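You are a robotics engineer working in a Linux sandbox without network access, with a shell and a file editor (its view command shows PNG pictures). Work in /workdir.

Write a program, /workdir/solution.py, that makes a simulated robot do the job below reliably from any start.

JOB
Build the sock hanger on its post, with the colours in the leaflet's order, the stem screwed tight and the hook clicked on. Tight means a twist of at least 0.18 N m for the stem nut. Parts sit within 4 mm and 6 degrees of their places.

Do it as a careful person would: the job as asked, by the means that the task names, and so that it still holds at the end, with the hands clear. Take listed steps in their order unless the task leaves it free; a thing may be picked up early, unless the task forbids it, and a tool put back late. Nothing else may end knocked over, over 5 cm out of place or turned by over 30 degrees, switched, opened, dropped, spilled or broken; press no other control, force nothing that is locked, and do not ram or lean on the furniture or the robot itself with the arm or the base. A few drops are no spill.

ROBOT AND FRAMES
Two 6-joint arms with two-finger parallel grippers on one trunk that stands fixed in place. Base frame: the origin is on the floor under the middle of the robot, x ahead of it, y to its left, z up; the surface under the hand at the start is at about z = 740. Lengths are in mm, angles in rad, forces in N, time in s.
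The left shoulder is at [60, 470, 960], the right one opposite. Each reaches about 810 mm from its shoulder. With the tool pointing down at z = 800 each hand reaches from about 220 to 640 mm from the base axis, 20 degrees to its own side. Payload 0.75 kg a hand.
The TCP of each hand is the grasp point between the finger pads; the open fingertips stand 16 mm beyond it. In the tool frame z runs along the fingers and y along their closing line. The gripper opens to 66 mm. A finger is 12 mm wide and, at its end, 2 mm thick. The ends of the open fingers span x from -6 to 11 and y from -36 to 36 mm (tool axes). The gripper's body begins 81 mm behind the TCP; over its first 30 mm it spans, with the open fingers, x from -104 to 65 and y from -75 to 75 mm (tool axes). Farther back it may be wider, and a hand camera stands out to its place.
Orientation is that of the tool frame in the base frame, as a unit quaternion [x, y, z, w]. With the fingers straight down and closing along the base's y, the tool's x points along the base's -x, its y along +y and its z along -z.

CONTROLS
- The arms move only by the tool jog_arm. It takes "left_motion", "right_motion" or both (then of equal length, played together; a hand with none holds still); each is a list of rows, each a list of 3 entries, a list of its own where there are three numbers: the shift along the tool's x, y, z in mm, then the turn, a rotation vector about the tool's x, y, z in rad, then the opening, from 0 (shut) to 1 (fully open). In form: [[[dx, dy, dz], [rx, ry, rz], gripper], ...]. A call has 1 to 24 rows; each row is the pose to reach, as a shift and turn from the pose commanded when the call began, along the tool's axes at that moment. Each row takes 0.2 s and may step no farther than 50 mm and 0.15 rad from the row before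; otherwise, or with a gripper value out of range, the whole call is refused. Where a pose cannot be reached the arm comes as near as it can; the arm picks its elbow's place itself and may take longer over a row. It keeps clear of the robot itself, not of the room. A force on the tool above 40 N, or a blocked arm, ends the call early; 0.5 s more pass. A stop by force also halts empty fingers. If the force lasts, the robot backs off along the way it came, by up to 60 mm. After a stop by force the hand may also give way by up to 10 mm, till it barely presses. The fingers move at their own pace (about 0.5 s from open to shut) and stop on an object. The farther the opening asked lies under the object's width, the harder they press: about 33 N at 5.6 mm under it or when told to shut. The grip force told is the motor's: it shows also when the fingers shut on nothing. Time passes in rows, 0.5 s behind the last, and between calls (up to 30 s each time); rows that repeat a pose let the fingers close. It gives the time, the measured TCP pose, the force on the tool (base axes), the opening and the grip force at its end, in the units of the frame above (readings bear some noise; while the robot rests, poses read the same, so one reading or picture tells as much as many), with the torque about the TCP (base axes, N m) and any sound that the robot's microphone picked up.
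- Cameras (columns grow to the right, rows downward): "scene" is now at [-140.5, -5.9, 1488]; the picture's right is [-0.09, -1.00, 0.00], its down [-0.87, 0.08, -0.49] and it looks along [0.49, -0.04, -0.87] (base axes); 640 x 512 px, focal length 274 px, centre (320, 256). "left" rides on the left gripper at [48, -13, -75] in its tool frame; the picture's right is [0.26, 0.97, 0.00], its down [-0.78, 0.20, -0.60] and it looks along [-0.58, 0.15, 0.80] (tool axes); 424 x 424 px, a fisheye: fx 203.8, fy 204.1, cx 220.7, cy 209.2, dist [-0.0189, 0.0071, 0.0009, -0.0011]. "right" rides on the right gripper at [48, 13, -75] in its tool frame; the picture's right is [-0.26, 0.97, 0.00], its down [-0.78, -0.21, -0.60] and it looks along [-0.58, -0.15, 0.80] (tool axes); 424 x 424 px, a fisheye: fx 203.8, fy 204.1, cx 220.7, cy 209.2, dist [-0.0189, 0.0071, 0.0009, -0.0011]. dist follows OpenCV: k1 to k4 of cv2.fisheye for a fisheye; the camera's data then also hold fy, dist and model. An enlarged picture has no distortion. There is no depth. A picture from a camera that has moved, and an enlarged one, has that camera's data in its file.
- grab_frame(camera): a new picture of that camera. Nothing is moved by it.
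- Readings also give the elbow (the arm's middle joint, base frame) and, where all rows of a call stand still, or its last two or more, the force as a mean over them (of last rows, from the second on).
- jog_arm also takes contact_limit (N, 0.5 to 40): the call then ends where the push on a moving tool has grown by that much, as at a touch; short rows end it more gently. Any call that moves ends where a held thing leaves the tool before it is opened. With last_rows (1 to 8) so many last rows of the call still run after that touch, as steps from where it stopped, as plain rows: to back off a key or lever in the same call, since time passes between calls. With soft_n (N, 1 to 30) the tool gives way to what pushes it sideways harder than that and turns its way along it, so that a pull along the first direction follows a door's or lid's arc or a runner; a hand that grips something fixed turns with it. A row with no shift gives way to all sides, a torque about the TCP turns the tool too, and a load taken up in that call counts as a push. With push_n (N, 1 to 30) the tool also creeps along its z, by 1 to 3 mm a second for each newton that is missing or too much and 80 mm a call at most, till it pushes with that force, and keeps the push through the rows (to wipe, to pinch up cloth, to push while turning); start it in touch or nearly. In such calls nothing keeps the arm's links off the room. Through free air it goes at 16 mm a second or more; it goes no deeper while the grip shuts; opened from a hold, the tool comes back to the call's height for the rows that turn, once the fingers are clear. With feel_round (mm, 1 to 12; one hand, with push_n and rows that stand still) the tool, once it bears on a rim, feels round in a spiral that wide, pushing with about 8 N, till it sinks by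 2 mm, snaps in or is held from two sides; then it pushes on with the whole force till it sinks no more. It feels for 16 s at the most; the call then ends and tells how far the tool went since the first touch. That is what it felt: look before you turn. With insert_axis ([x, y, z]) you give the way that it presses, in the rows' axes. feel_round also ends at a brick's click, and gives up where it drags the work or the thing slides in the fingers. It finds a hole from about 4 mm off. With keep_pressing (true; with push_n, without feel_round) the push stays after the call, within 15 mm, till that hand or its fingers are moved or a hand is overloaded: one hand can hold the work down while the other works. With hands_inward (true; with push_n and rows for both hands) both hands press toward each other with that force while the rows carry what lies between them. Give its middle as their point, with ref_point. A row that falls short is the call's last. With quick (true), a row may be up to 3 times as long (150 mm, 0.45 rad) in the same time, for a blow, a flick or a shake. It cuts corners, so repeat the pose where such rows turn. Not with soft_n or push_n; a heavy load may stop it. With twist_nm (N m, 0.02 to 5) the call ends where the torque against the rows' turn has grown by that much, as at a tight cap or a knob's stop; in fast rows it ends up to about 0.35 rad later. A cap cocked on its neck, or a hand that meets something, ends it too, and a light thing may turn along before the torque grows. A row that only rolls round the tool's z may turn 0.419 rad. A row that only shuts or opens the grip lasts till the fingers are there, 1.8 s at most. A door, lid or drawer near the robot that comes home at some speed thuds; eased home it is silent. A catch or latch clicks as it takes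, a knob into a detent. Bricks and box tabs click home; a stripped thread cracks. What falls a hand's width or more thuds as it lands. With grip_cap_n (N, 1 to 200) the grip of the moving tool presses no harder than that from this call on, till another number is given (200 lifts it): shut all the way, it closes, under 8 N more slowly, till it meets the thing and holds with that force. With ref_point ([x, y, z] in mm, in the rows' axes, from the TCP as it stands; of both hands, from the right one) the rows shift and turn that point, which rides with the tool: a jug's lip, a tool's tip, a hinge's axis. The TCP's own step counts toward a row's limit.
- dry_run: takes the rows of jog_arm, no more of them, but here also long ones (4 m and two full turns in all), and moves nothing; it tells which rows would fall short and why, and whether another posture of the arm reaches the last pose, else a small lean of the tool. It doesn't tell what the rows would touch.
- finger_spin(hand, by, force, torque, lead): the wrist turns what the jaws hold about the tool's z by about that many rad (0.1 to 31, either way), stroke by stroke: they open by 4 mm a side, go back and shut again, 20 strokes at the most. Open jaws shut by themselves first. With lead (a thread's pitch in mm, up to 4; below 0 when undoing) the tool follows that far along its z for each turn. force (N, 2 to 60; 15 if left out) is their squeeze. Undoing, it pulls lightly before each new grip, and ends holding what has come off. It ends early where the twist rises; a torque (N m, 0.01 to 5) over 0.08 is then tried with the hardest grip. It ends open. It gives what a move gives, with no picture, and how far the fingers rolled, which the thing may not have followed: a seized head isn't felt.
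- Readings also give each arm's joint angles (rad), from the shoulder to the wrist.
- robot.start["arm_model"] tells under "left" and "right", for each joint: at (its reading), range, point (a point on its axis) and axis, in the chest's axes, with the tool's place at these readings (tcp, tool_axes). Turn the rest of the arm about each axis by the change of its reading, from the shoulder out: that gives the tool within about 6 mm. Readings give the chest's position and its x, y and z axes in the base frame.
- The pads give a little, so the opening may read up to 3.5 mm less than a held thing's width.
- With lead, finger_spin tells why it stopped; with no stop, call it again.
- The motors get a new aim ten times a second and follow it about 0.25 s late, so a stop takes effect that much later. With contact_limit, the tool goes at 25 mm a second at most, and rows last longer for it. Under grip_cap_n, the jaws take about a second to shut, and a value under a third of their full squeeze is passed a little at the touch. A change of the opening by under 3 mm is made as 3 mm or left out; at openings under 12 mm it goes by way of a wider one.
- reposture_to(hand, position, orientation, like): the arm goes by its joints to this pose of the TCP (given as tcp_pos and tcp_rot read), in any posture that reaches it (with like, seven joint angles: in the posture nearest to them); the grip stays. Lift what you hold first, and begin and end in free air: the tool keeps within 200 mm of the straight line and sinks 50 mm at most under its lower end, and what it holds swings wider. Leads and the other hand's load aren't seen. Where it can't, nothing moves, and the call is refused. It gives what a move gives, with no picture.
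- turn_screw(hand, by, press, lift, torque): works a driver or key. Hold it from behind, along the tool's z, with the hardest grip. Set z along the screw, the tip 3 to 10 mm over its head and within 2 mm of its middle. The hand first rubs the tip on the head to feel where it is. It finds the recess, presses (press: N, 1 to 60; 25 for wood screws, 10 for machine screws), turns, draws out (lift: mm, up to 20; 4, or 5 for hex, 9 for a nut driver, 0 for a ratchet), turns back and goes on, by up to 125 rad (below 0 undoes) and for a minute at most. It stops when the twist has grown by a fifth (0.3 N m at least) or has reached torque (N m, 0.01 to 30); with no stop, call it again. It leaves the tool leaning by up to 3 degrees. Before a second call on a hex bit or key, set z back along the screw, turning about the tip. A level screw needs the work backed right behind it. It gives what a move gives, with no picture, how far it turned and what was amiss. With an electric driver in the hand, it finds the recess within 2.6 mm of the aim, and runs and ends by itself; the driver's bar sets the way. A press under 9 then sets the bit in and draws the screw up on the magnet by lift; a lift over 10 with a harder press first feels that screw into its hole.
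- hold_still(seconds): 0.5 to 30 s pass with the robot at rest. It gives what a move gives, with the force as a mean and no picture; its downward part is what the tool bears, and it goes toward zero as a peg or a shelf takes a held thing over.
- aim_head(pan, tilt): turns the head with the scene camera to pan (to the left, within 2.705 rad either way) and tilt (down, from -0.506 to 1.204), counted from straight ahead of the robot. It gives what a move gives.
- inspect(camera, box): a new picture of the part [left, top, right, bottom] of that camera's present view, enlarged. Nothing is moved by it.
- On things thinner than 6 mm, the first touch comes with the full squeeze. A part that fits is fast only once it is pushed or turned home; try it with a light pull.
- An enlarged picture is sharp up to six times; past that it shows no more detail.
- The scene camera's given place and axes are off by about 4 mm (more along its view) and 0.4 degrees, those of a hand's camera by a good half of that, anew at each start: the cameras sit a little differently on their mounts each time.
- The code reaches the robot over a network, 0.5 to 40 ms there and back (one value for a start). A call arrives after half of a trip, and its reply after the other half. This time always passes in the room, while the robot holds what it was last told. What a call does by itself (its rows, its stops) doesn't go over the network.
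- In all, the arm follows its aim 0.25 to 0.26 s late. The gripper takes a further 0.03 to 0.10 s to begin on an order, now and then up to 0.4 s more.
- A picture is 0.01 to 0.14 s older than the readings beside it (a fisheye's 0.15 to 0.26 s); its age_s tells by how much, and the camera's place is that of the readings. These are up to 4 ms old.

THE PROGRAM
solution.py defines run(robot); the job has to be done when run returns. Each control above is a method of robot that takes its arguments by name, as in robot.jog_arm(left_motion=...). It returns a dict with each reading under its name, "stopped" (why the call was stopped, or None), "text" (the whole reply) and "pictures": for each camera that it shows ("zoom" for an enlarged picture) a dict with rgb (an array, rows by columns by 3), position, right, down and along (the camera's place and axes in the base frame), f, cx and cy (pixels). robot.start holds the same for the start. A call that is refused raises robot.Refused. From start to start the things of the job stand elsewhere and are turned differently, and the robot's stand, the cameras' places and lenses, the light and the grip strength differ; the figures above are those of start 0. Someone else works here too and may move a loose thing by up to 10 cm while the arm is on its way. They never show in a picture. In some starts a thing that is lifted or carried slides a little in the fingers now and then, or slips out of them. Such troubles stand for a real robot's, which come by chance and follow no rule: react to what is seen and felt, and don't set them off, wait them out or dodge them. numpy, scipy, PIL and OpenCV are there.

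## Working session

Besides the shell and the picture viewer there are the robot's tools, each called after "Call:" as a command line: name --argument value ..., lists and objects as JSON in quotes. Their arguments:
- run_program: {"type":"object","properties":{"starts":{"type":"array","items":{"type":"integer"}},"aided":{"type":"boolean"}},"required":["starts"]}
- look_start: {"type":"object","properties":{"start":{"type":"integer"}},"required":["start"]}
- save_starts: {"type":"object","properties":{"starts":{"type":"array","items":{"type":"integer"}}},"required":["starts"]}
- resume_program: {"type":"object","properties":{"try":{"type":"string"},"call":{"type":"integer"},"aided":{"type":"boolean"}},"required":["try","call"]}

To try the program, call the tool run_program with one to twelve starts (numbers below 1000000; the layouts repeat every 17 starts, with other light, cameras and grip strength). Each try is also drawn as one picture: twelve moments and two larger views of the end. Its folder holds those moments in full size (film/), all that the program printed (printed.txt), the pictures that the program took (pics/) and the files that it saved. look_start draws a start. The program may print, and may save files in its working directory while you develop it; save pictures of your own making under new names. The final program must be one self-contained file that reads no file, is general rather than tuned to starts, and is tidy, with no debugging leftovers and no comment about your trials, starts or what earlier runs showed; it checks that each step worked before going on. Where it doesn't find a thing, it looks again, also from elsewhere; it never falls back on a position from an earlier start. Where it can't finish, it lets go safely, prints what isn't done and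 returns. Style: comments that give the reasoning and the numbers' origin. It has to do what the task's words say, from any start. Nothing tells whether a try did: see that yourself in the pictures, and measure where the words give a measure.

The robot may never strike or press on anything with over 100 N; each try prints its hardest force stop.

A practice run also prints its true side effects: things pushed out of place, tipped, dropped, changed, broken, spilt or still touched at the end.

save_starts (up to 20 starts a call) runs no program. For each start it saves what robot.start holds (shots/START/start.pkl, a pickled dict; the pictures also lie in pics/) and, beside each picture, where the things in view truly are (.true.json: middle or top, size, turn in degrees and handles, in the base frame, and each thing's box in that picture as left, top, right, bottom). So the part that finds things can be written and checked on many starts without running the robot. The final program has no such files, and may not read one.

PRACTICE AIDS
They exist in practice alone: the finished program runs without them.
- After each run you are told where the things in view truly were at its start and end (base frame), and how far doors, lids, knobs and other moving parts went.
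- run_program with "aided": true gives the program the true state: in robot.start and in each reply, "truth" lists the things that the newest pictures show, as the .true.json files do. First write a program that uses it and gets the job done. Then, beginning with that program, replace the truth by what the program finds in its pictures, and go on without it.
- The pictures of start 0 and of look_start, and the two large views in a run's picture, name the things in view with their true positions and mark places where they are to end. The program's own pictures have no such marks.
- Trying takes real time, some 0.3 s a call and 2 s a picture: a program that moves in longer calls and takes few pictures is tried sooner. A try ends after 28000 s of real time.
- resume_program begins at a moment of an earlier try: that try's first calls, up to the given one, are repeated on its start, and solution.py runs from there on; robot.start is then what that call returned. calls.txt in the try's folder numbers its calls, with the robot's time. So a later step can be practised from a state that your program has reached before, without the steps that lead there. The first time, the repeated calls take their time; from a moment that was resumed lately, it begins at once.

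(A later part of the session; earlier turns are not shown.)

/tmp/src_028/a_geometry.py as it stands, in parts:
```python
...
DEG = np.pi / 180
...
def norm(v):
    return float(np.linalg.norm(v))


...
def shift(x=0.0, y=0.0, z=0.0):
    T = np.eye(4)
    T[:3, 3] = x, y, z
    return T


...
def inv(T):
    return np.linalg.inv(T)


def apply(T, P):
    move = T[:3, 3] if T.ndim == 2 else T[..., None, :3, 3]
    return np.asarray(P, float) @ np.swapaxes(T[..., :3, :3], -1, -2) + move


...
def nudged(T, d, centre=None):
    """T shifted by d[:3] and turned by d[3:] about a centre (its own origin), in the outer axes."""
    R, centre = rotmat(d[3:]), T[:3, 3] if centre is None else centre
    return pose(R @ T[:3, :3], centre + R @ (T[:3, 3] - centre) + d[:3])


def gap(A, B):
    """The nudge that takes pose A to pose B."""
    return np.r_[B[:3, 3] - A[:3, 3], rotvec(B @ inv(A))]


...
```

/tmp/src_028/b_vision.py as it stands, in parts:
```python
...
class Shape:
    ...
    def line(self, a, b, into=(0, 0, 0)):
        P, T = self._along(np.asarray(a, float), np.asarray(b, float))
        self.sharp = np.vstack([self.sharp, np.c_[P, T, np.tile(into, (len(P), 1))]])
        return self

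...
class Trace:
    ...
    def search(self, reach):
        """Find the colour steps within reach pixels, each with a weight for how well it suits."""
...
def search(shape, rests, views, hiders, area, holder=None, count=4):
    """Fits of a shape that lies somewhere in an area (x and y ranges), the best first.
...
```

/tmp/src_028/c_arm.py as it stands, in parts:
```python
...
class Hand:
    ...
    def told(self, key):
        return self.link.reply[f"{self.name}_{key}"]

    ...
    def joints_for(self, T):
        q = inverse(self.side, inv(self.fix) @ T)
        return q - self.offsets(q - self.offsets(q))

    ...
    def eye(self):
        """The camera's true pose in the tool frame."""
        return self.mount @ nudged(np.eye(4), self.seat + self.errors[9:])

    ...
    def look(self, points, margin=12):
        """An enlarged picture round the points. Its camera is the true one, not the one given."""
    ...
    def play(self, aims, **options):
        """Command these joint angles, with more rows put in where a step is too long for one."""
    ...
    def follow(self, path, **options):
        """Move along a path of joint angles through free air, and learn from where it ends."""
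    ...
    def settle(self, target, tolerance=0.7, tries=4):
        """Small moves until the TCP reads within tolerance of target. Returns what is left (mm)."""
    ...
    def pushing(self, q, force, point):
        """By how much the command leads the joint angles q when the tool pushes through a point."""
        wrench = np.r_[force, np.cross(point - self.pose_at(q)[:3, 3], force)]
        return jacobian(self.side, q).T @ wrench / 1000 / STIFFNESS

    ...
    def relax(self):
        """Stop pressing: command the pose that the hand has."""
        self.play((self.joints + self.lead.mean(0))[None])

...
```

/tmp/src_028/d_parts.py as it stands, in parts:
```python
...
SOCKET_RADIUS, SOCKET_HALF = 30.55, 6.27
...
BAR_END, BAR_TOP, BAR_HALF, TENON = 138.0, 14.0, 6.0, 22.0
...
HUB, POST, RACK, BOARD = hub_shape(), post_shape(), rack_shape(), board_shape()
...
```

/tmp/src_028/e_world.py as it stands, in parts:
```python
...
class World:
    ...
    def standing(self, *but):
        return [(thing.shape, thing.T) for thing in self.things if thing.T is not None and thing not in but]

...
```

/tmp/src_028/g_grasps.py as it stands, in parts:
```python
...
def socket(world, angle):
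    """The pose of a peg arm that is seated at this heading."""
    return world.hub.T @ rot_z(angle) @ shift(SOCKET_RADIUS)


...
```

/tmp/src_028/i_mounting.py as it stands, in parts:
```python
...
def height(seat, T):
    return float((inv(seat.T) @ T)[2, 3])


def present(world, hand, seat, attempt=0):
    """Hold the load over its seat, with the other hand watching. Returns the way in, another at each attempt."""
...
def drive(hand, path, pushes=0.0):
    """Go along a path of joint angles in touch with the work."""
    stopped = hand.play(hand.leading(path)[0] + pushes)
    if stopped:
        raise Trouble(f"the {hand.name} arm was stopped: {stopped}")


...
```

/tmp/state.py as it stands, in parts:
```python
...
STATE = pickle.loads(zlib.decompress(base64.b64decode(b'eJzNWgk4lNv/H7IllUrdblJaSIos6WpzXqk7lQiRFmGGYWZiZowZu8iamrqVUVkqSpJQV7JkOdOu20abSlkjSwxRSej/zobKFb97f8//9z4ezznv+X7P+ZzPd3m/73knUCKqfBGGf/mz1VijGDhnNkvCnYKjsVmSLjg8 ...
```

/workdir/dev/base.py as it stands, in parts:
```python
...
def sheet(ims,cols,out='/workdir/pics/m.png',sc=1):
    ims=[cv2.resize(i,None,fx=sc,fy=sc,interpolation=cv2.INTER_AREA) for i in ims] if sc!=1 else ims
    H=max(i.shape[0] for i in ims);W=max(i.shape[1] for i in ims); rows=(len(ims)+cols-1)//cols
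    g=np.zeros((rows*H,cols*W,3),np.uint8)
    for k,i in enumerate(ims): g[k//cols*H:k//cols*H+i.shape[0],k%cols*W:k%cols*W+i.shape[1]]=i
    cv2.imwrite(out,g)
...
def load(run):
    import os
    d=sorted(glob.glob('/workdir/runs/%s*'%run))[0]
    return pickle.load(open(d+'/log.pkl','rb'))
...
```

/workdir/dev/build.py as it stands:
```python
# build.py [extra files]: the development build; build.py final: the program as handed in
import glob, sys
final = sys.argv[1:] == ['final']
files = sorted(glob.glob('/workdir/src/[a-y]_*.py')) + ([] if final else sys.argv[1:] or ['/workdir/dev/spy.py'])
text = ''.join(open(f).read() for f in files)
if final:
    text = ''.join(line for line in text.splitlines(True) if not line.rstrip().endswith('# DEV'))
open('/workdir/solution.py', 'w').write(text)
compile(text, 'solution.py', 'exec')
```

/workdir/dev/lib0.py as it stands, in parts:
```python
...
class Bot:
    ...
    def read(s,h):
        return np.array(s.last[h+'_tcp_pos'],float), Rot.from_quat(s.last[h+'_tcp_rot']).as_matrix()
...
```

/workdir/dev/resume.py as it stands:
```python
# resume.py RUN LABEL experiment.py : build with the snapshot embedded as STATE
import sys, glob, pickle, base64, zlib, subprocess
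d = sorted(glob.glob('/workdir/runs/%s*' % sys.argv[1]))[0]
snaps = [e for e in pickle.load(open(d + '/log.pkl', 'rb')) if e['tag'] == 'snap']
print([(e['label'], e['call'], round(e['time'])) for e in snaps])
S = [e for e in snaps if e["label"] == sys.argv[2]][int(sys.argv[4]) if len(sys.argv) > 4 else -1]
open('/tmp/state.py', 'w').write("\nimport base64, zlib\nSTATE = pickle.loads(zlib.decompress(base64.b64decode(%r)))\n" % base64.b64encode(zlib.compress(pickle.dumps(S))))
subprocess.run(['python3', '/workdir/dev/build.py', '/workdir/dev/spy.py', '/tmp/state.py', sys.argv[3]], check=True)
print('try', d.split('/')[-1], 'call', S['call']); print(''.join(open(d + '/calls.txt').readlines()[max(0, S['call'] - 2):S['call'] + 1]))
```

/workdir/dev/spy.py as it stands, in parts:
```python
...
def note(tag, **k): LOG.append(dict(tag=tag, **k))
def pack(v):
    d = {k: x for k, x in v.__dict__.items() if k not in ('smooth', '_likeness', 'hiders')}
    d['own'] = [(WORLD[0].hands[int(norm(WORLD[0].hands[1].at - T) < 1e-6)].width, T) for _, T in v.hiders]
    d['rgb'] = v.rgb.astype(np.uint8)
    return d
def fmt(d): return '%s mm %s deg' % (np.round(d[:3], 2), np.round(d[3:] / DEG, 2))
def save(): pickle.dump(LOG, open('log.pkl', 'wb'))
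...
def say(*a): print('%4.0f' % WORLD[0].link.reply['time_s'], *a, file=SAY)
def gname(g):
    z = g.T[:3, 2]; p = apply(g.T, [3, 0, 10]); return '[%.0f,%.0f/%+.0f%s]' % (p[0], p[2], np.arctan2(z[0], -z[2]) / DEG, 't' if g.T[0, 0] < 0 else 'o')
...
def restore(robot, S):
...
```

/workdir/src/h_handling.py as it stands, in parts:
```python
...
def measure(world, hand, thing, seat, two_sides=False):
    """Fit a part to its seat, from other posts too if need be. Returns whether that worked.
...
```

```bash
cd /workdir; cat > dev/e17.py <<'EOF'

def run(robot):
    W = restore(robot, STATE)
    r = robot.start
    say({k: v for k, v in r.items() if k.startswith('right') and 'pic' not in k})
    say(r['text'])
    L, R = W.hands
    pts = apply(W.hub.T, HUB.corners)
    for h in W.hands:
        note('pic', view=pack(h.look(pts, 10)))
    note('pic', view=pack(W.look(pts, 5)))
    say(fmt(gap(np.eye(4), inv(socket(W, 45 * DEG)) @ R.at)))
    save()
EOF
python3 dev/resume.py 030_start345 'yellow peg arm done' dev/e17.py | tail -1
```

```text
(no output)
```

Call:
resume_program --try "030_start345" --call 600

```text
start 345: the program ran to its end; ended at 903 s after 4 calls; force stops 0; side effects: sd arm0 is still touched; sd arm6 is still touched; picture: runs/031_start345/film.png
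truly, at the start (base frame, mm): blue peg arm middle [440.0, 337.0, 785.0], turned -25.0 degrees; green peg arm middle [408.0, -252.0, 785.0], turned -3.0 degrees; yellow peg arm middle [477.0, 417.0, 785.0], turned -25.0 degrees; pink peg arm middle [403.0, -340.0, 785.0], turned -3.0 degrees; blue peg arm middle [411.0, -208.0, 785.0], turned -3.0 degrees; green peg arm middle [459.0, 377.0, 785.0], turned -25.0 degrees; yellow peg arm middle [405.0, -296.0, 785.0], turned -3.0 degrees; pink peg arm middle [421.0, 297.0, 785.0], turned -25.0 degrees; locking disc middle [590.0, 183.0, 749.0], turned 163.0 degrees; stem nut middle [637.0, -377.0, 754.0], turned -96.0 degrees; swivel hook middle [481.0, -127.0, 747.0], turned 91.0 degrees; arm rack middle [381.0, -272.0, 774.0], turned -93.0 degrees; eight-sided hub middle [530.0, 50.0, 831.0], turned -90.0 degrees; arm rack middle [426.0, 368.0, 774.0], turned -115.0 degrees; peg board middle [615.0, -260.0, 751.0], turned -90.0 degrees
truly, at the end (base frame, mm): blue peg arm middle [531.0, 147.0, 799.0], turned 90.0 degrees; green peg arm middle [598.0, -18.0, 799.0], turned -45.0 degrees; yellow peg arm middle [434.0, 51.0, 799.0], turned -180.0 degrees; pink peg arm middle [404.0, -341.0, 785.0], turned -4.0 degrees; blue peg arm middle [530.0, -46.0, 799.0], turned -90.0 degrees; green peg arm middle [462.0, 119.0, 799.0], turned 135.0 degrees; yellow peg arm middle [626.0, 51.0, 799.0], turned 0.0 degrees; pink peg arm middle [598.0, 118.0, 799.0], turned 45.0 degrees; locking disc middle [639.0, 315.0, 749.0], turned 176.0 degrees; stem nut middle [637.0, -377.0, 754.0], turned -96.0 degrees; swivel hook middle [521.0, -485.0, 747.0], turned -121.0 degrees; eight-sided hub middle [530.0, 50.0, 831.0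], turned -90.0 degrees; arm rack middle [431.0, 364.0, 774.0], turned -116.0 degrees; peg board middle [615.0, -260.0, 751.0], turned -90.0 degrees; leaflet middle [883.0, -68.0, 873.0], turned -92.0 degrees; arm rack middle [382.0, -274.0, 774.0], turned -94.0 degrees
```

```bash
cd /workdir; cut -c1-900 runs/031_start345/say.txt; cat > /tmp/v.py <<'EOF'
exec(open('/workdir/dev/base.py').read())
L=[e for e in load('031') if e['tag']=='pic']
sheet([e['view']['rgb'][:,:,::-1].copy() for e in L],3)
EOF
python3 /tmp/v.py
```

```text
 902 {'right_tcp_pos': [545.2, 71.5, 852.0], 'right_tcp_rot': [-0.337, 0.856, 0.161, 0.357], 'right_force': [-7.1, -6.9, 4.1], 'right_mean force': [-7.6, -7.84, 3.98], 'right_wrist_torque': [0.07, -0.15, -0.02], 'right_grip_width': 14.4, 'right_grasp_force': 0.0, 'right_joint angles': [0.85, 1.058, 0.0, 0.73, -0.07, 0.553, 0.141], 'right_elbow': [252.0, -252.1, 1055.1], "right joints allow a turn about the tool's z of": [2.793, -3.142]}
 902 time_s: 901.4
left_tcp_pos: [355.4, 80.0, 965.1]
left_tcp_rot: [0.016, 0.786, 0.001, 0.617]
left_force: [0.6, -0.8, -1.5]
left_mean force: [0.6, -0.41, -1.38]
left_wrist_torque: [-0.03, 0.0, -0.11]
left_grip_width: 20.9
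left_grasp_force: 0.0
left_joint angles: [1.314, 0.41, 0.0, 1.883, -1.569, 1.206, 2.238]
left_elbow: [104.1, 300.9, 1210.8]
right_tcp_pos: [545.2, 71.5, 852.0]
right_tcp_rot: [-0.337, 0.856, 0.161, 0.357]
right_force: [-7.1, -6.9, 4.1]
right_mean force: [-7.6, -7.84, 3.98]
right_wrist_torque: [0.07, -0.15, -0.02]
right_grip_width: 14.4
right_grasp_force: 0.0
right_joint angles: [0.85, 1.058, 0.0, 0.73, -0.07, 0.553, 0.141]
right_elbow: [252.0, -252.1, 1055.1]
right joints allow a turn about the tool's z of: [2.793, -3.142]
chest position: [-0.0, -0.2, 959.9]
chest axes: [[1.0, 0.0, 0.0001], [0.0, 1.0, 0.0], [-0.0001, 0.0, 1.0]]
head pan, tilt: [0.089, 0.89]
 902 [-5.7  -1.87 19.5 ] mm [  0.25 136.07  -0.1 ] deg
```

View /workdir/pics/m.png

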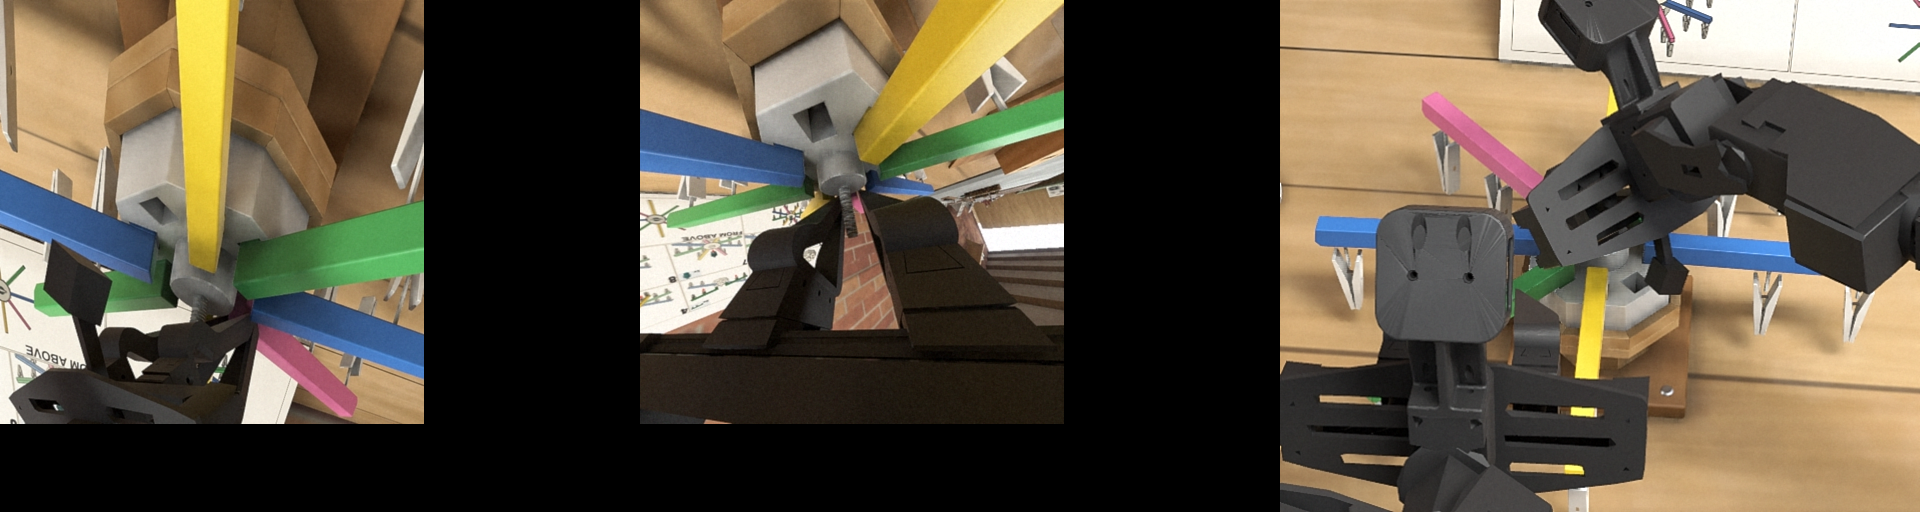

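```bash
cd /workdir; python3 - <<'EOF'
exec(open('/workdir/dev/base.py').read())
E=[e for e in load('030_start347') if e['tag']=='measure']
n=0
for l in open(glob.glob('runs/030_start347/say.txt')[0]):
    if ' measure' in l:
        if 980<int(l.split()[0])<1240: print(n,l[:60])
        n+=2
EOF
```

```text
118  984 measure [0.71 0.79 0.59 0.58] [ 34 106  71 114] tool [-
120  991 measure [0.73 0.77 0.6  0.55] [50 88 70 95] tool [ 0.07
122 1003 measure2 [0.67 0.68 0.53 0.62] [98 37 96 84] tool [-0.3
124 1010 measure [0.72 0.62 0.59 0.62] [46 62 71 96] tool [0.2  
126 1017 measure2 [0.56 0.75 0.62 0.6 ] [66 92 96 80] tool [-0.6
128 1024 measure [0.71 0.75 0.52 0.59] [37 82 76 72] tool [0.67 
130 1043 measure2 [0.67 0.62 0.56 0.6 ] [ 79 184  73  61] tool [
132 1058 measure [0.7  0.6  0.64 0.58] [ 45 160  61  51] tool [2
134 1076 measure [0.74 0.74 0.65 0.66] [46 69 66 85] tool [-0.97
136 1149 measure [0.65 0.78 0.5  0.59] [ 81 146  26  90] tool [-
138 1156 measure [0.49 0.75 0.47 0.65] [ 66 115  23  80] tool [-
140 1164 measure2 [0.75 0.7  0.64 0.57] [117  49  81  57] tool [
142 1177 measure [0.66 0.65 0.41 0.57] [105  56  20  51] tool [-
144 1196 measure [0.56 0.78 0.3  0.6 ] [ 48 137  12  88] tool [-
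146 1202 measure [0.58 0.75 0.3  0.63] [ 43 115  10  80] tool [-
148 1209 measure2 [0.75 0.67 0.63 0.55] [118  54  81  58] tool [
150 1222 measure [0.58 0.67 0.35 0.57] [80 68 16 55] tool [-1.67
152 1238 measure [0.52 0.71 0.5  0.58] [ 27 113  35  95] tool [ 
```

```bash
cd /workdir; python3 dev/showm.py 030_start347 128,129,131,133,138,139,141,143,146,147,149,151 0.7 4
```

```text
172
```

View /workdir/pics/m.png

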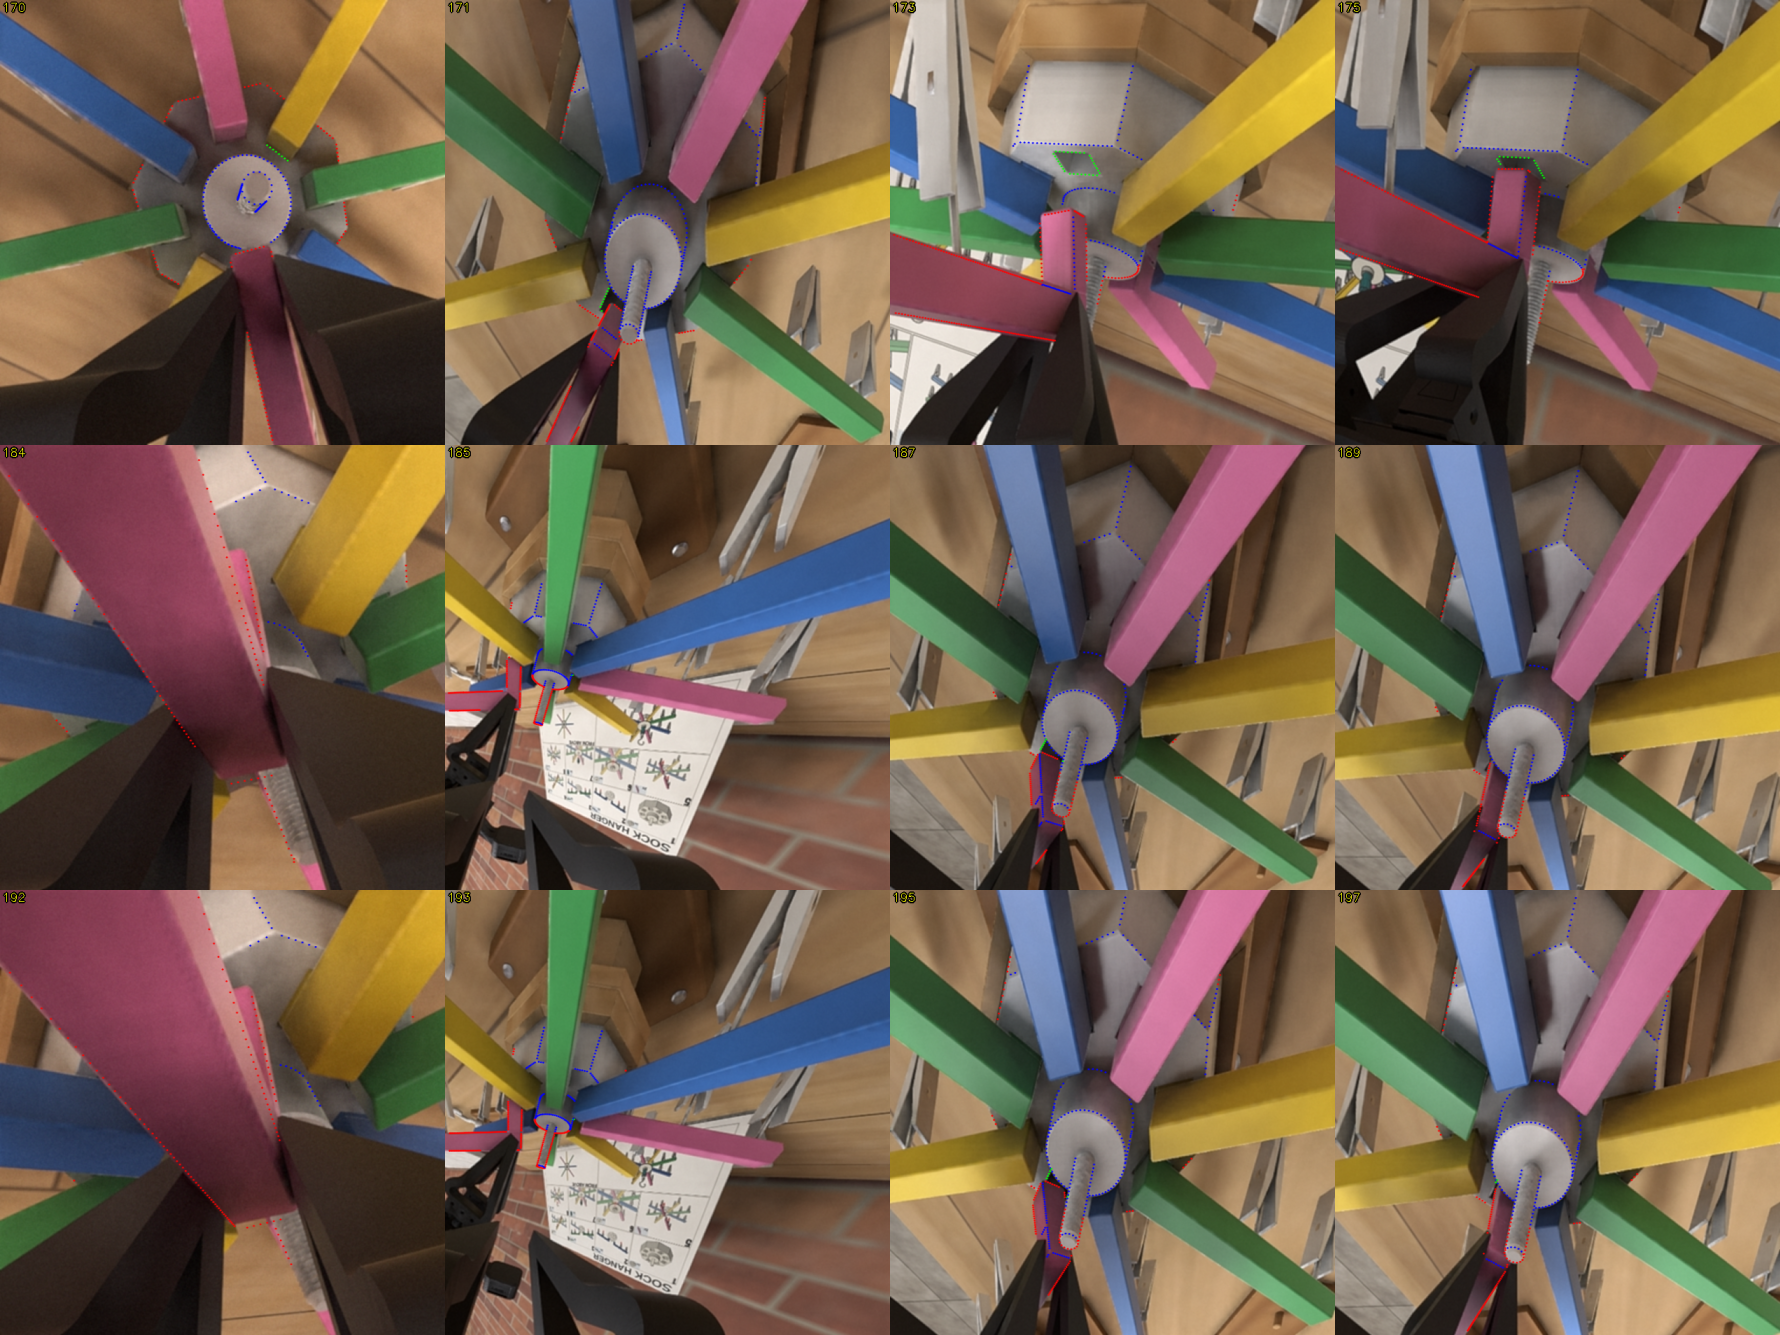

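```bash
cd /workdir; cat > dev/st2.py <<'EOF'
import glob,re,sys,collections
import numpy as np
rows=[]
for d in sorted(sum([glob.glob('/workdir/runs/%s*/say.txt'%p) for p in sys.argv[1].split(',')],[])):
    g=None; cur=None; n=0
    for l in open(d):
        w=l.split()
        m=re.search(r'(plan (.*?) (left|right)|pass (left|right)) \[(-?\d+),(-?\d+)/([-+]\d+)(.)\]',l)
        if m:
            if m.group(2): name=m.group(2)
            g=(name,m.group(3) or m.group(4),int(m.group(5)),int(m.group(7)),m.group(8))
        if len(w)>2 and w[1]=='way': way=int(w[2]); 
        if len(w)>2 and w[1]=='deep' and 'arm' in g[0]:
            v=[float(x) for x in re.findall(r'-?\d+\.?\d*(?:e-?\d+)?',l[l.index('['):])]
            rows.append([d.split('/')[-2],int(w[0]),*g,way,v[:3],None,None]); cur=rows[-1]
        elif cur and len(w)>2 and w[1]=='measure' and cur[-1] is None:
            v=[float(x) for x in re.findall(r'-?\d+\.?\d*(?:e-?\d+)?',l[l.index('part'):])]; cur[-1]=np.linalg.norm(v[3:6])
        elif cur and len(w)>2 and cur[-2] is None and w[1] in ('way','seated','TROUBLE'): cur[-2]=w[1]=='seated'
by=collections.defaultdict(list)
for r in rows: by[int(np.round(r[5]/15)*15)].append(r)
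for k in sorted(by):
    R=by[k]; ok=[r for r in R if r[-2]]
    print('lean',k,'n',len(R),'fail',len(R)-len(ok),'mean deep ok',np.round(np.mean([r[8] for r in ok],0),1) if ok else '', 'slip ok %.1f'%np.mean([r[-1] for r in ok]) if ok else '')
for r in rows:
    if not r[-2] or len(sys.argv)>2: print(r[0],r[1],r[2][:6],*r[3:8],r[8],r[-2],'%.1f'%(r[-1] or 0))
EOF
python3 dev/st2.py 024,025,026,027,028,030
```

```text
lean -60 n 1 fail 0 mean deep ok [ 1.3 -1.5 10.9] slip ok 1.8
lean -45 n 25 fail 7 mean deep ok [-0.  -0.1 10. ] slip ok 1.2
lean -30 n 40 fail 7 mean deep ok [-0.2  0.2  9.6] slip ok 1.5
lean -15 n 66 fail 10 mean deep ok [0.1 0.3 9. ] slip ok 1.6
lean 0 n 50 fail 15 mean deep ok [0.5 0.1 9.3] slip ok 1.4
lean 15 n 18 fail 0 mean deep ok [ 0.2  0.3 11.1] slip ok 1.5
lean 30 n 30 fail 2 mean deep ok [-0.4  0.1 10.7] slip ok 1.4
lean 45 n 23 fail 5 mean deep ok [-0.7  0.1 10.2] slip ok 1.1
024_start204 254 blue p right 3 -5 t 0 [-5.0, 0.98, 22.32] False 1.2
024_start204 359 green  left 3 -15 o 0 [-3.83, 0.37, 22.15] False 4.8
024_start204 599 yellow right 3 -5 t 4 [-1.01, -1.81, 21.48] False 1.1
024_start205 497 yellow left 3 35 t 13 [2.18, -3.87, 22.67] False 1.3
024_start209 427 yellow left 3 -15 t 0 [-1.82, 1.95, 22.22] False 0.9
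024_start209 529 yellow left 10 40 t 13 [2.04, -4.01, 22.29] False 1.6
024_start214 278 blue p left 3 -5 t 4 [-1.19, -0.83, 21.93] False 1.0
024_start214 454 green  left 3 -15 o 0 [-2.24, 0.99, 21.94] False 1.3
024_start215 207 blue p right 25 -40 t 0 [-0.31, 4.31, 21.85] False 0.5
024_start216 174 blue p left 3 0 t 4 [-1.99, -2.72, 21.53] False 0.3
024_start216 392 green  left 3 -10 o 0 [-2.03, 0.28, 21.84] False 0.3
024_start217 136 blue p left 3 0 t 4 [-0.04, -2.71, 21.85] False 0.3
024_start219 194 blue p left 3 -40 t 4 [-2.85, -3.36, 22.75] False 0.6
024_start219 506 yellow right 10 40 t 9 [2.46, 3.38, 21.73] False 0.4
024_start220 226 blue p right 3 -5 t 0 [-0.87, 2.8, 23.02] False 3.1
024_start220 300 blue p right 3 -5 t 1 [-0.5, 2.33, 22.45] False 0.8
027_start302 249 blue p right 3 -40 t 0 [-2.01, 4.44, 22.17] False 0.5
027_start302 289 blue p right 3 -40 t 1 [-1.63, 3.45, 22.02] False 0.9
027_start302 780 pink p left 10 5 o 4 [1.3, -2.65, 26.72] False 1.8
027_start304 390 yellow right 3 -15 t 4 [-2.62, -1.99, 21.43] False 0.1
027_start304 485 yellow right 10 40 t 9 [2.48, 2.97, 21.82] False 0.2
027_start306 264 blue p right 3 -5 t 0 [-2.09, 3.04, 22.01] False 1.0
028_start312 525 green  left 10 30 t 1 [0.1, -2.43, 15.8] False 0.9
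028_start316 270 blue p left 3 -5 t 4 [-1.89, -1.84, 20.9] False 0.8
028_start316 321 blue p left 3 -5 t 8 [-0.38, -1.71, 20.89] False 1.0
028_start316 766 yellow left 3 -10 t 0 [-5.73, -0.95, 14.15] False 1.9
028_start316 1002 pink p right 3 -30 t 0 [-4.07, -1.4, 17.24] False 10.3
028_start316 1174 pink p right 3 -25 o 0 [-6.58, -3.93, 23.05] False 3.8
028_start316 1217 pink p right 3 -25 o 4 [-5.97, 2.51, 18.63] False 1.0
030_start340 231 blue p left 3 -5 t 4 [-0.6, -1.42, 20.3] False 1.5
030_start340 294 blue p left 3 -5 t 5 [-1.21, -3.72, 20.34] False 1.0
030_start340 443 blue p right 3 -5 t 0 [-1.59, 2.27, 21.7] False 2.5
030_start340 591 green  left 3 -15 o 0 [-1.2, 1.07, 20.55] False 1.7
030_start341 340 blue p right 3 -15 t 0 [-1.22, 2.79, 21.9] False 1.3
030_start342 168 blue p left 3 -40 t 4 [-7.32, 3.52, 20.98] False 1.0
030_start342 213 blue p left 3 -40 t 5 [-2.5, -2.87, 23.61] False 0.5
030_start342 400 blue p right 3 0 t 0 [-0.56, 2.62, 19.89] False 0.5
030_start343 520 yellow right 3 -15 t 4 [-2.23, -1.73, 21.46] False 1.5
030_start343 736 yellow right 10 40 t 9 [4.59, -1.35, 20.13] False 0.7
030_start345 579 yellow left 3 -15 t 0 [-1.16, 2.5, 21.37] False 0.9
030_start345 737 yellow left 10 40 t 13 [1.73, -2.93, 21.63] False 1.0
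030_start347 184 blue p right 3 -40 t 0 [-4.68, -1.7, 18.71] False 0.5
030_start347 1056 pink p right 3 -35 t 0 [-4.59, -0.01, 24.18] False 11.6
030_start347 1176 pink p right 3 -35 o 4 [-6.26, 0.27, 21.79] False 4.6
030_start347 1221 pink p right 3 -35 o 5 [-6.51, 1.08, 21.95] False 7.2
030_start348 698 yellow right 3 -35 t 4 [0.12, -0.22, 20.61] False 1.5
```

```bash
cd /workdir; cat > dev/e18.py <<'EOF'

def spot(hand, seat, corner):
    return apply(hand.at @ hand.load.held, [corner[0] * BAR_HALF, corner[1] * BAR_HALF, -TENON])

def state(hand, seat, corner):
    c = apply(inv(seat.T), spot(hand, seat, corner)); F = seat.T[:3, :3].T @ np.array(hand.told('force'))
    return '(%5.1f %5.1f %5.1f|%3.0f %3.0f %3.0f)' % (SOCKET_HALF - corner[0] * c[0], SOCKET_HALF - corner[1] * c[1], c[2], *(F * [-corner[0], -corner[1], 1]))

def old(hand, seat, way, corner, log):
    tools = way[1:-1] @ inv(hand.load.held)
    for a, b in zip(tools, tools[1:]):
        aims = hand.line(b, 2, a)
        w = np.clip(np.diff(np.vstack([hand.joints_for(a), aims]), axis=0) / 0.0004, -1, 1); m = hand.lead.mean(0)
        hand.play(aims + m + w * (hand.lead[1] - m)); log()

def biased(fx, fy, fz, over, wig=0):
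    def go(hand, seat, way, corner, log):
        R, c, held = seat.T[:3, :3], np.array([*corner, 0.0]), hand.load.held
        def stage(target, force, before):
            path = hand.line(target, 1.5); p = spot(hand, seat, corner)
            ramp = np.minimum(np.arange(1, len(path) + 1) / min(3, len(path)), 1)
            drive(hand, np.vstack([path, path[-1] + 0.5 * (path[-1] - (path[-2] if len(path) > 1 else hand.joints))]),
                  [hand.pushing(q, R @ (before + s * (force - before)), p) for q, s in zip([*path, path[-1]], [*ramp, 1])]); log()
        down, side = np.array([0, 0, -fz]), np.array([corner[0] * fx, corner[1] * fy, -fz])
        stage(shift(z=-5.5) @ way[1] @ inv(held), down, 0 * down)
        p = apply(inv(seat.T), spot(hand, seat, corner))
        goal = c * (SOCKET_HALF + over) + [0, 0, p[2] - 1]
        stage(shift(*R @ (goal - p)) @ hand.at, side, down)
        p = spot(hand, seat, corner)
        stage(nudged(hand.at, np.r_[0, 0, -1.5, gap(hand.at @ held, seat.T)[3:]], p), side, side)
        stage(shift(z=-7) @ hand.at, side * [0.3, 0.5, 1], side)
    return go

STRATEGIES = dict(old=old, b1=biased(1.5, 3, 2, 1.5), b2=biased(2, 4, 1, 2))
PLAN = [(s, k) for k in (0, 1, 2) for s in STRATEGIES]
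real_insert = insert
def insert(world, hand, seat):
    thing = hand.load
    present(world, hand, seat)
    costs = seat.costs(hand, [hand.grasp], world.standing(), 3.0)[:, 0]
    order = [k for k in np.argsort(costs) if np.isfinite(costs[k]) and k % 4 < 2]
    order = [k for i, k in enumerate(order) if k // 4 not in [j // 4 for j in order[:i]]]
    for n, (name, k) in enumerate(PLAN):
        k = order[k % len(order)]; way = seat.ways[k]; corner = list(itertools.product((-1, 1), repeat=2))[k // 4]
        hand.follow(hand.line(way[0] @ inv(thing.held), 6))
        for turn in range(2):
            measure(world, hand, thing, seat, two_sides=(n % 3 == 0 and turn == 1))
            if not turn: hand.follow(hand.line(way[1] @ inv(thing.held), 6))
            hand.settle(way[1] @ inv(thing.held), 0.6)
        out = [state(hand, seat, corner)]; h0 = thing.held
        STRATEGIES[name](hand, seat, way, corner, lambda: out.append(state(hand, seat, corner)))
        measure(world, hand, thing, seat)
        ok = height(seat, hand.at @ thing.held) < 17.5
        say('TRY', name, hand.name, gname(hand.grasp), k, *out, 'OK' if ok else 'FAIL', state(hand, seat, corner), '%.1f' % (gap(h0, thing.held)[4] / DEG))
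        hand.relax()
        hand.follow(hand.line(shift(z=16) @ nudged(hand.at, gap(hand.at @ thing.held, seat.T) * [1, 1, 0, 1, 1, 1], seat.T[:3, 3]) if ok else shift(z=8) @ hand.at, 3))
    COUNT.append(1)
    if len(COUNT) == 2: raise KeyboardInterrupt
    real_insert(world, hand, seat)
COUNT = []
real_run = run
def run(robot):
    try: real_run(robot)
    except KeyboardInterrupt: save()
EOF
python3 dev/build.py dev/spy.py dev/e18.py
```

```text
(no output)
```

Call:
run_program --starts '[340,342]'

```text
start 340: the program ran to its end; ended at 1528 s after 1044 calls; force stops 1, the hardest at 40 N; side effects: sd arm4 is still touched; picture: runs/032_start340/film.png
truly, at the start (base frame, mm): blue peg arm middle [375.0, 234.0, 785.0], turned -5.0 degrees; green peg arm middle [382.0, -327.0, 785.0], turned -5.0 degrees; yellow peg arm middle [382.0, 322.0, 785.0], turned -5.0 degrees; pink peg arm middle [375.0, -414.0, 785.0], turned -5.0 degrees; blue peg arm middle [386.0, -283.0, 785.0], turned -5.0 degrees; green peg arm middle [379.0, 278.0, 785.0], turned -5.0 degrees; yellow peg arm middle [378.0, -371.0, 785.0], turned -5.0 degrees; pink peg arm middle [372.0, 191.0, 785.0], turned -5.0 degrees; locking disc middle [576.0, 58.0, 749.0], turned -144.0 degrees; stem nut middle [301.0, -145.0, 754.0], turned 4.0 degrees; swivel hook middle [652.0, -120.0, 747.0], turned -64.0 degrees; eight-sided hub middle [430.0, 0.0, 831.0], turned -90.0 degrees; arm rack middle [352.0, 258.0, 774.0], turned -95.0 degrees; arm rack middle [355.0, -346.0, 774.0], turned -95.0 degrees; peg board middle [515.0, -310.0, 751.0], turned -90.0 degrees
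truly, at the end (base frame, mm): blue peg arm middle [428.0, 96.0, 799.0], turned 91.0 degrees; green peg arm middle [383.0, -326.0, 785.0], turned -5.0 degrees; yellow peg arm middle [368.0, 361.0, 785.0], turned 8.0 degrees; pink peg arm middle [375.0, -414.0, 785.0], turned -5.0 degrees; blue peg arm middle [433.0, -95.0, 824.0], turned -89.0 degrees; green peg arm middle [374.0, 317.0, 785.0], turned 8.0 degrees; yellow peg arm middle [379.0, -370.0, 785.0], turned -5.0 degrees; pink peg arm middle [387.0, 230.0, 785.0], turned 8.0 degrees; locking disc middle [590.0, 317.0, 749.0], turned -123.0 degrees; stem nut middle [610.0, -508.0, 754.0], turned 86.0 degrees; swivel hook middle [463.0, -564.0, 747.0], turned -79.0 degrees; eight-sided hub middle [430.0, 0.0, 831.0], turned -89.0 degrees; peg board middle [515.0, -310.0, 751.0], turned -90.0 degrees; arm rack middle [355.0, -346.0, 774.0], turned -95.0 degrees; leaflet middle [788.0, 6.0, 873.0], turned -87.0 degrees; arm rack middle [352.0, 292.0, 774.0], turned -82.0 degrees
Trying again, since the left arm was stopped: stopped in row 16 (left hand): the force on the tool passed its limit at 40 N (the readings are from after the stop); the commanded pose is now the measured one.

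start 342: the program ran to its end; ended at 933 s after 691 calls; force stops 0; side effects: sd arm4 is still touched; picture: runs/032_start342/film.png
truly, at the start (base frame, mm): blue peg arm middle [337.0, 133.0, 785.0], turned -2.0 degrees; green peg arm middle [350.0, -435.0, 785.0], turned 15.0 degrees; yellow peg arm middle [340.0, 221.0, 785.0], turned -2.0 degrees; pink peg arm middle [373.0, -520.0, 785.0], turned 15.0 degrees; blue peg arm middle [339.0, -392.0, 785.0], turned 15.0 degrees; green peg arm middle [338.0, 177.0, 785.0], turned -2.0 degrees; yellow peg arm middle [361.0, -477.0, 785.0], turned 15.0 degrees; pink peg arm middle [336.0, 89.0, 785.0], turned -2.0 degrees; locking disc middle [566.0, 158.0, 749.0], turned 89.0 degrees; stem nut middle [293.0, -272.0, 754.0], turned 0.0 degrees; swivel hook middle [520.0, -223.0, 749.0], turned 39.0 degrees; eight-sided hub middle [430.0, -100.0, 831.0], turned -90.0 degrees; arm rack middle [312.0, 156.0, 774.0], turned -92.0 degrees; peg board middle [509.0, -330.0, 751.0], turned -102.0 degrees; arm rack middle [331.0, -463.0, 774.0], turned -75.0 degrees
truly, at the end (base frame, mm): blue peg arm middle [428.0, -4.0, 799.0], turned 91.0 degrees; green peg arm middle [351.0, -435.0, 785.0], turned 15.0 degrees; yellow peg arm middle [340.0, 221.0, 785.0], turned -1.0 degrees; pink peg arm middle [373.0, -520.0, 785.0], turned 15.0 degrees; blue peg arm middle [433.0, -197.0, 825.0], turned -88.0 degrees; green peg arm middle [339.0, 177.0, 785.0], turned -1.0 degrees; yellow peg arm middle [362.0, -477.0, 785.0], turned 15.0 degrees; pink peg arm middle [337.0, 89.0, 785.0], turned -1.0 degrees; locking disc middle [566.0, 158.0, 749.0], turned 89.0 degrees; stem nut middle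 [293.0, -272.0, 754.0], turned 0.0 degrees; swivel hook middle [588.0, -536.0, 747.0], turned -67.0 degrees; eight-sided hub middle [430.0, -100.0, 831.0], turned -89.0 degrees; peg board middle [509.0, -330.0, 751.0], turned -102.0 degrees; leaflet middle [758.0, -78.0, 873.0], turned -89.0 degrees; arm rack middle [313.0, 155.0, 774.0], turned -91.0 degrees; arm rack middle [332.0, -462.0, 774.0], turned -75.0 degrees
```

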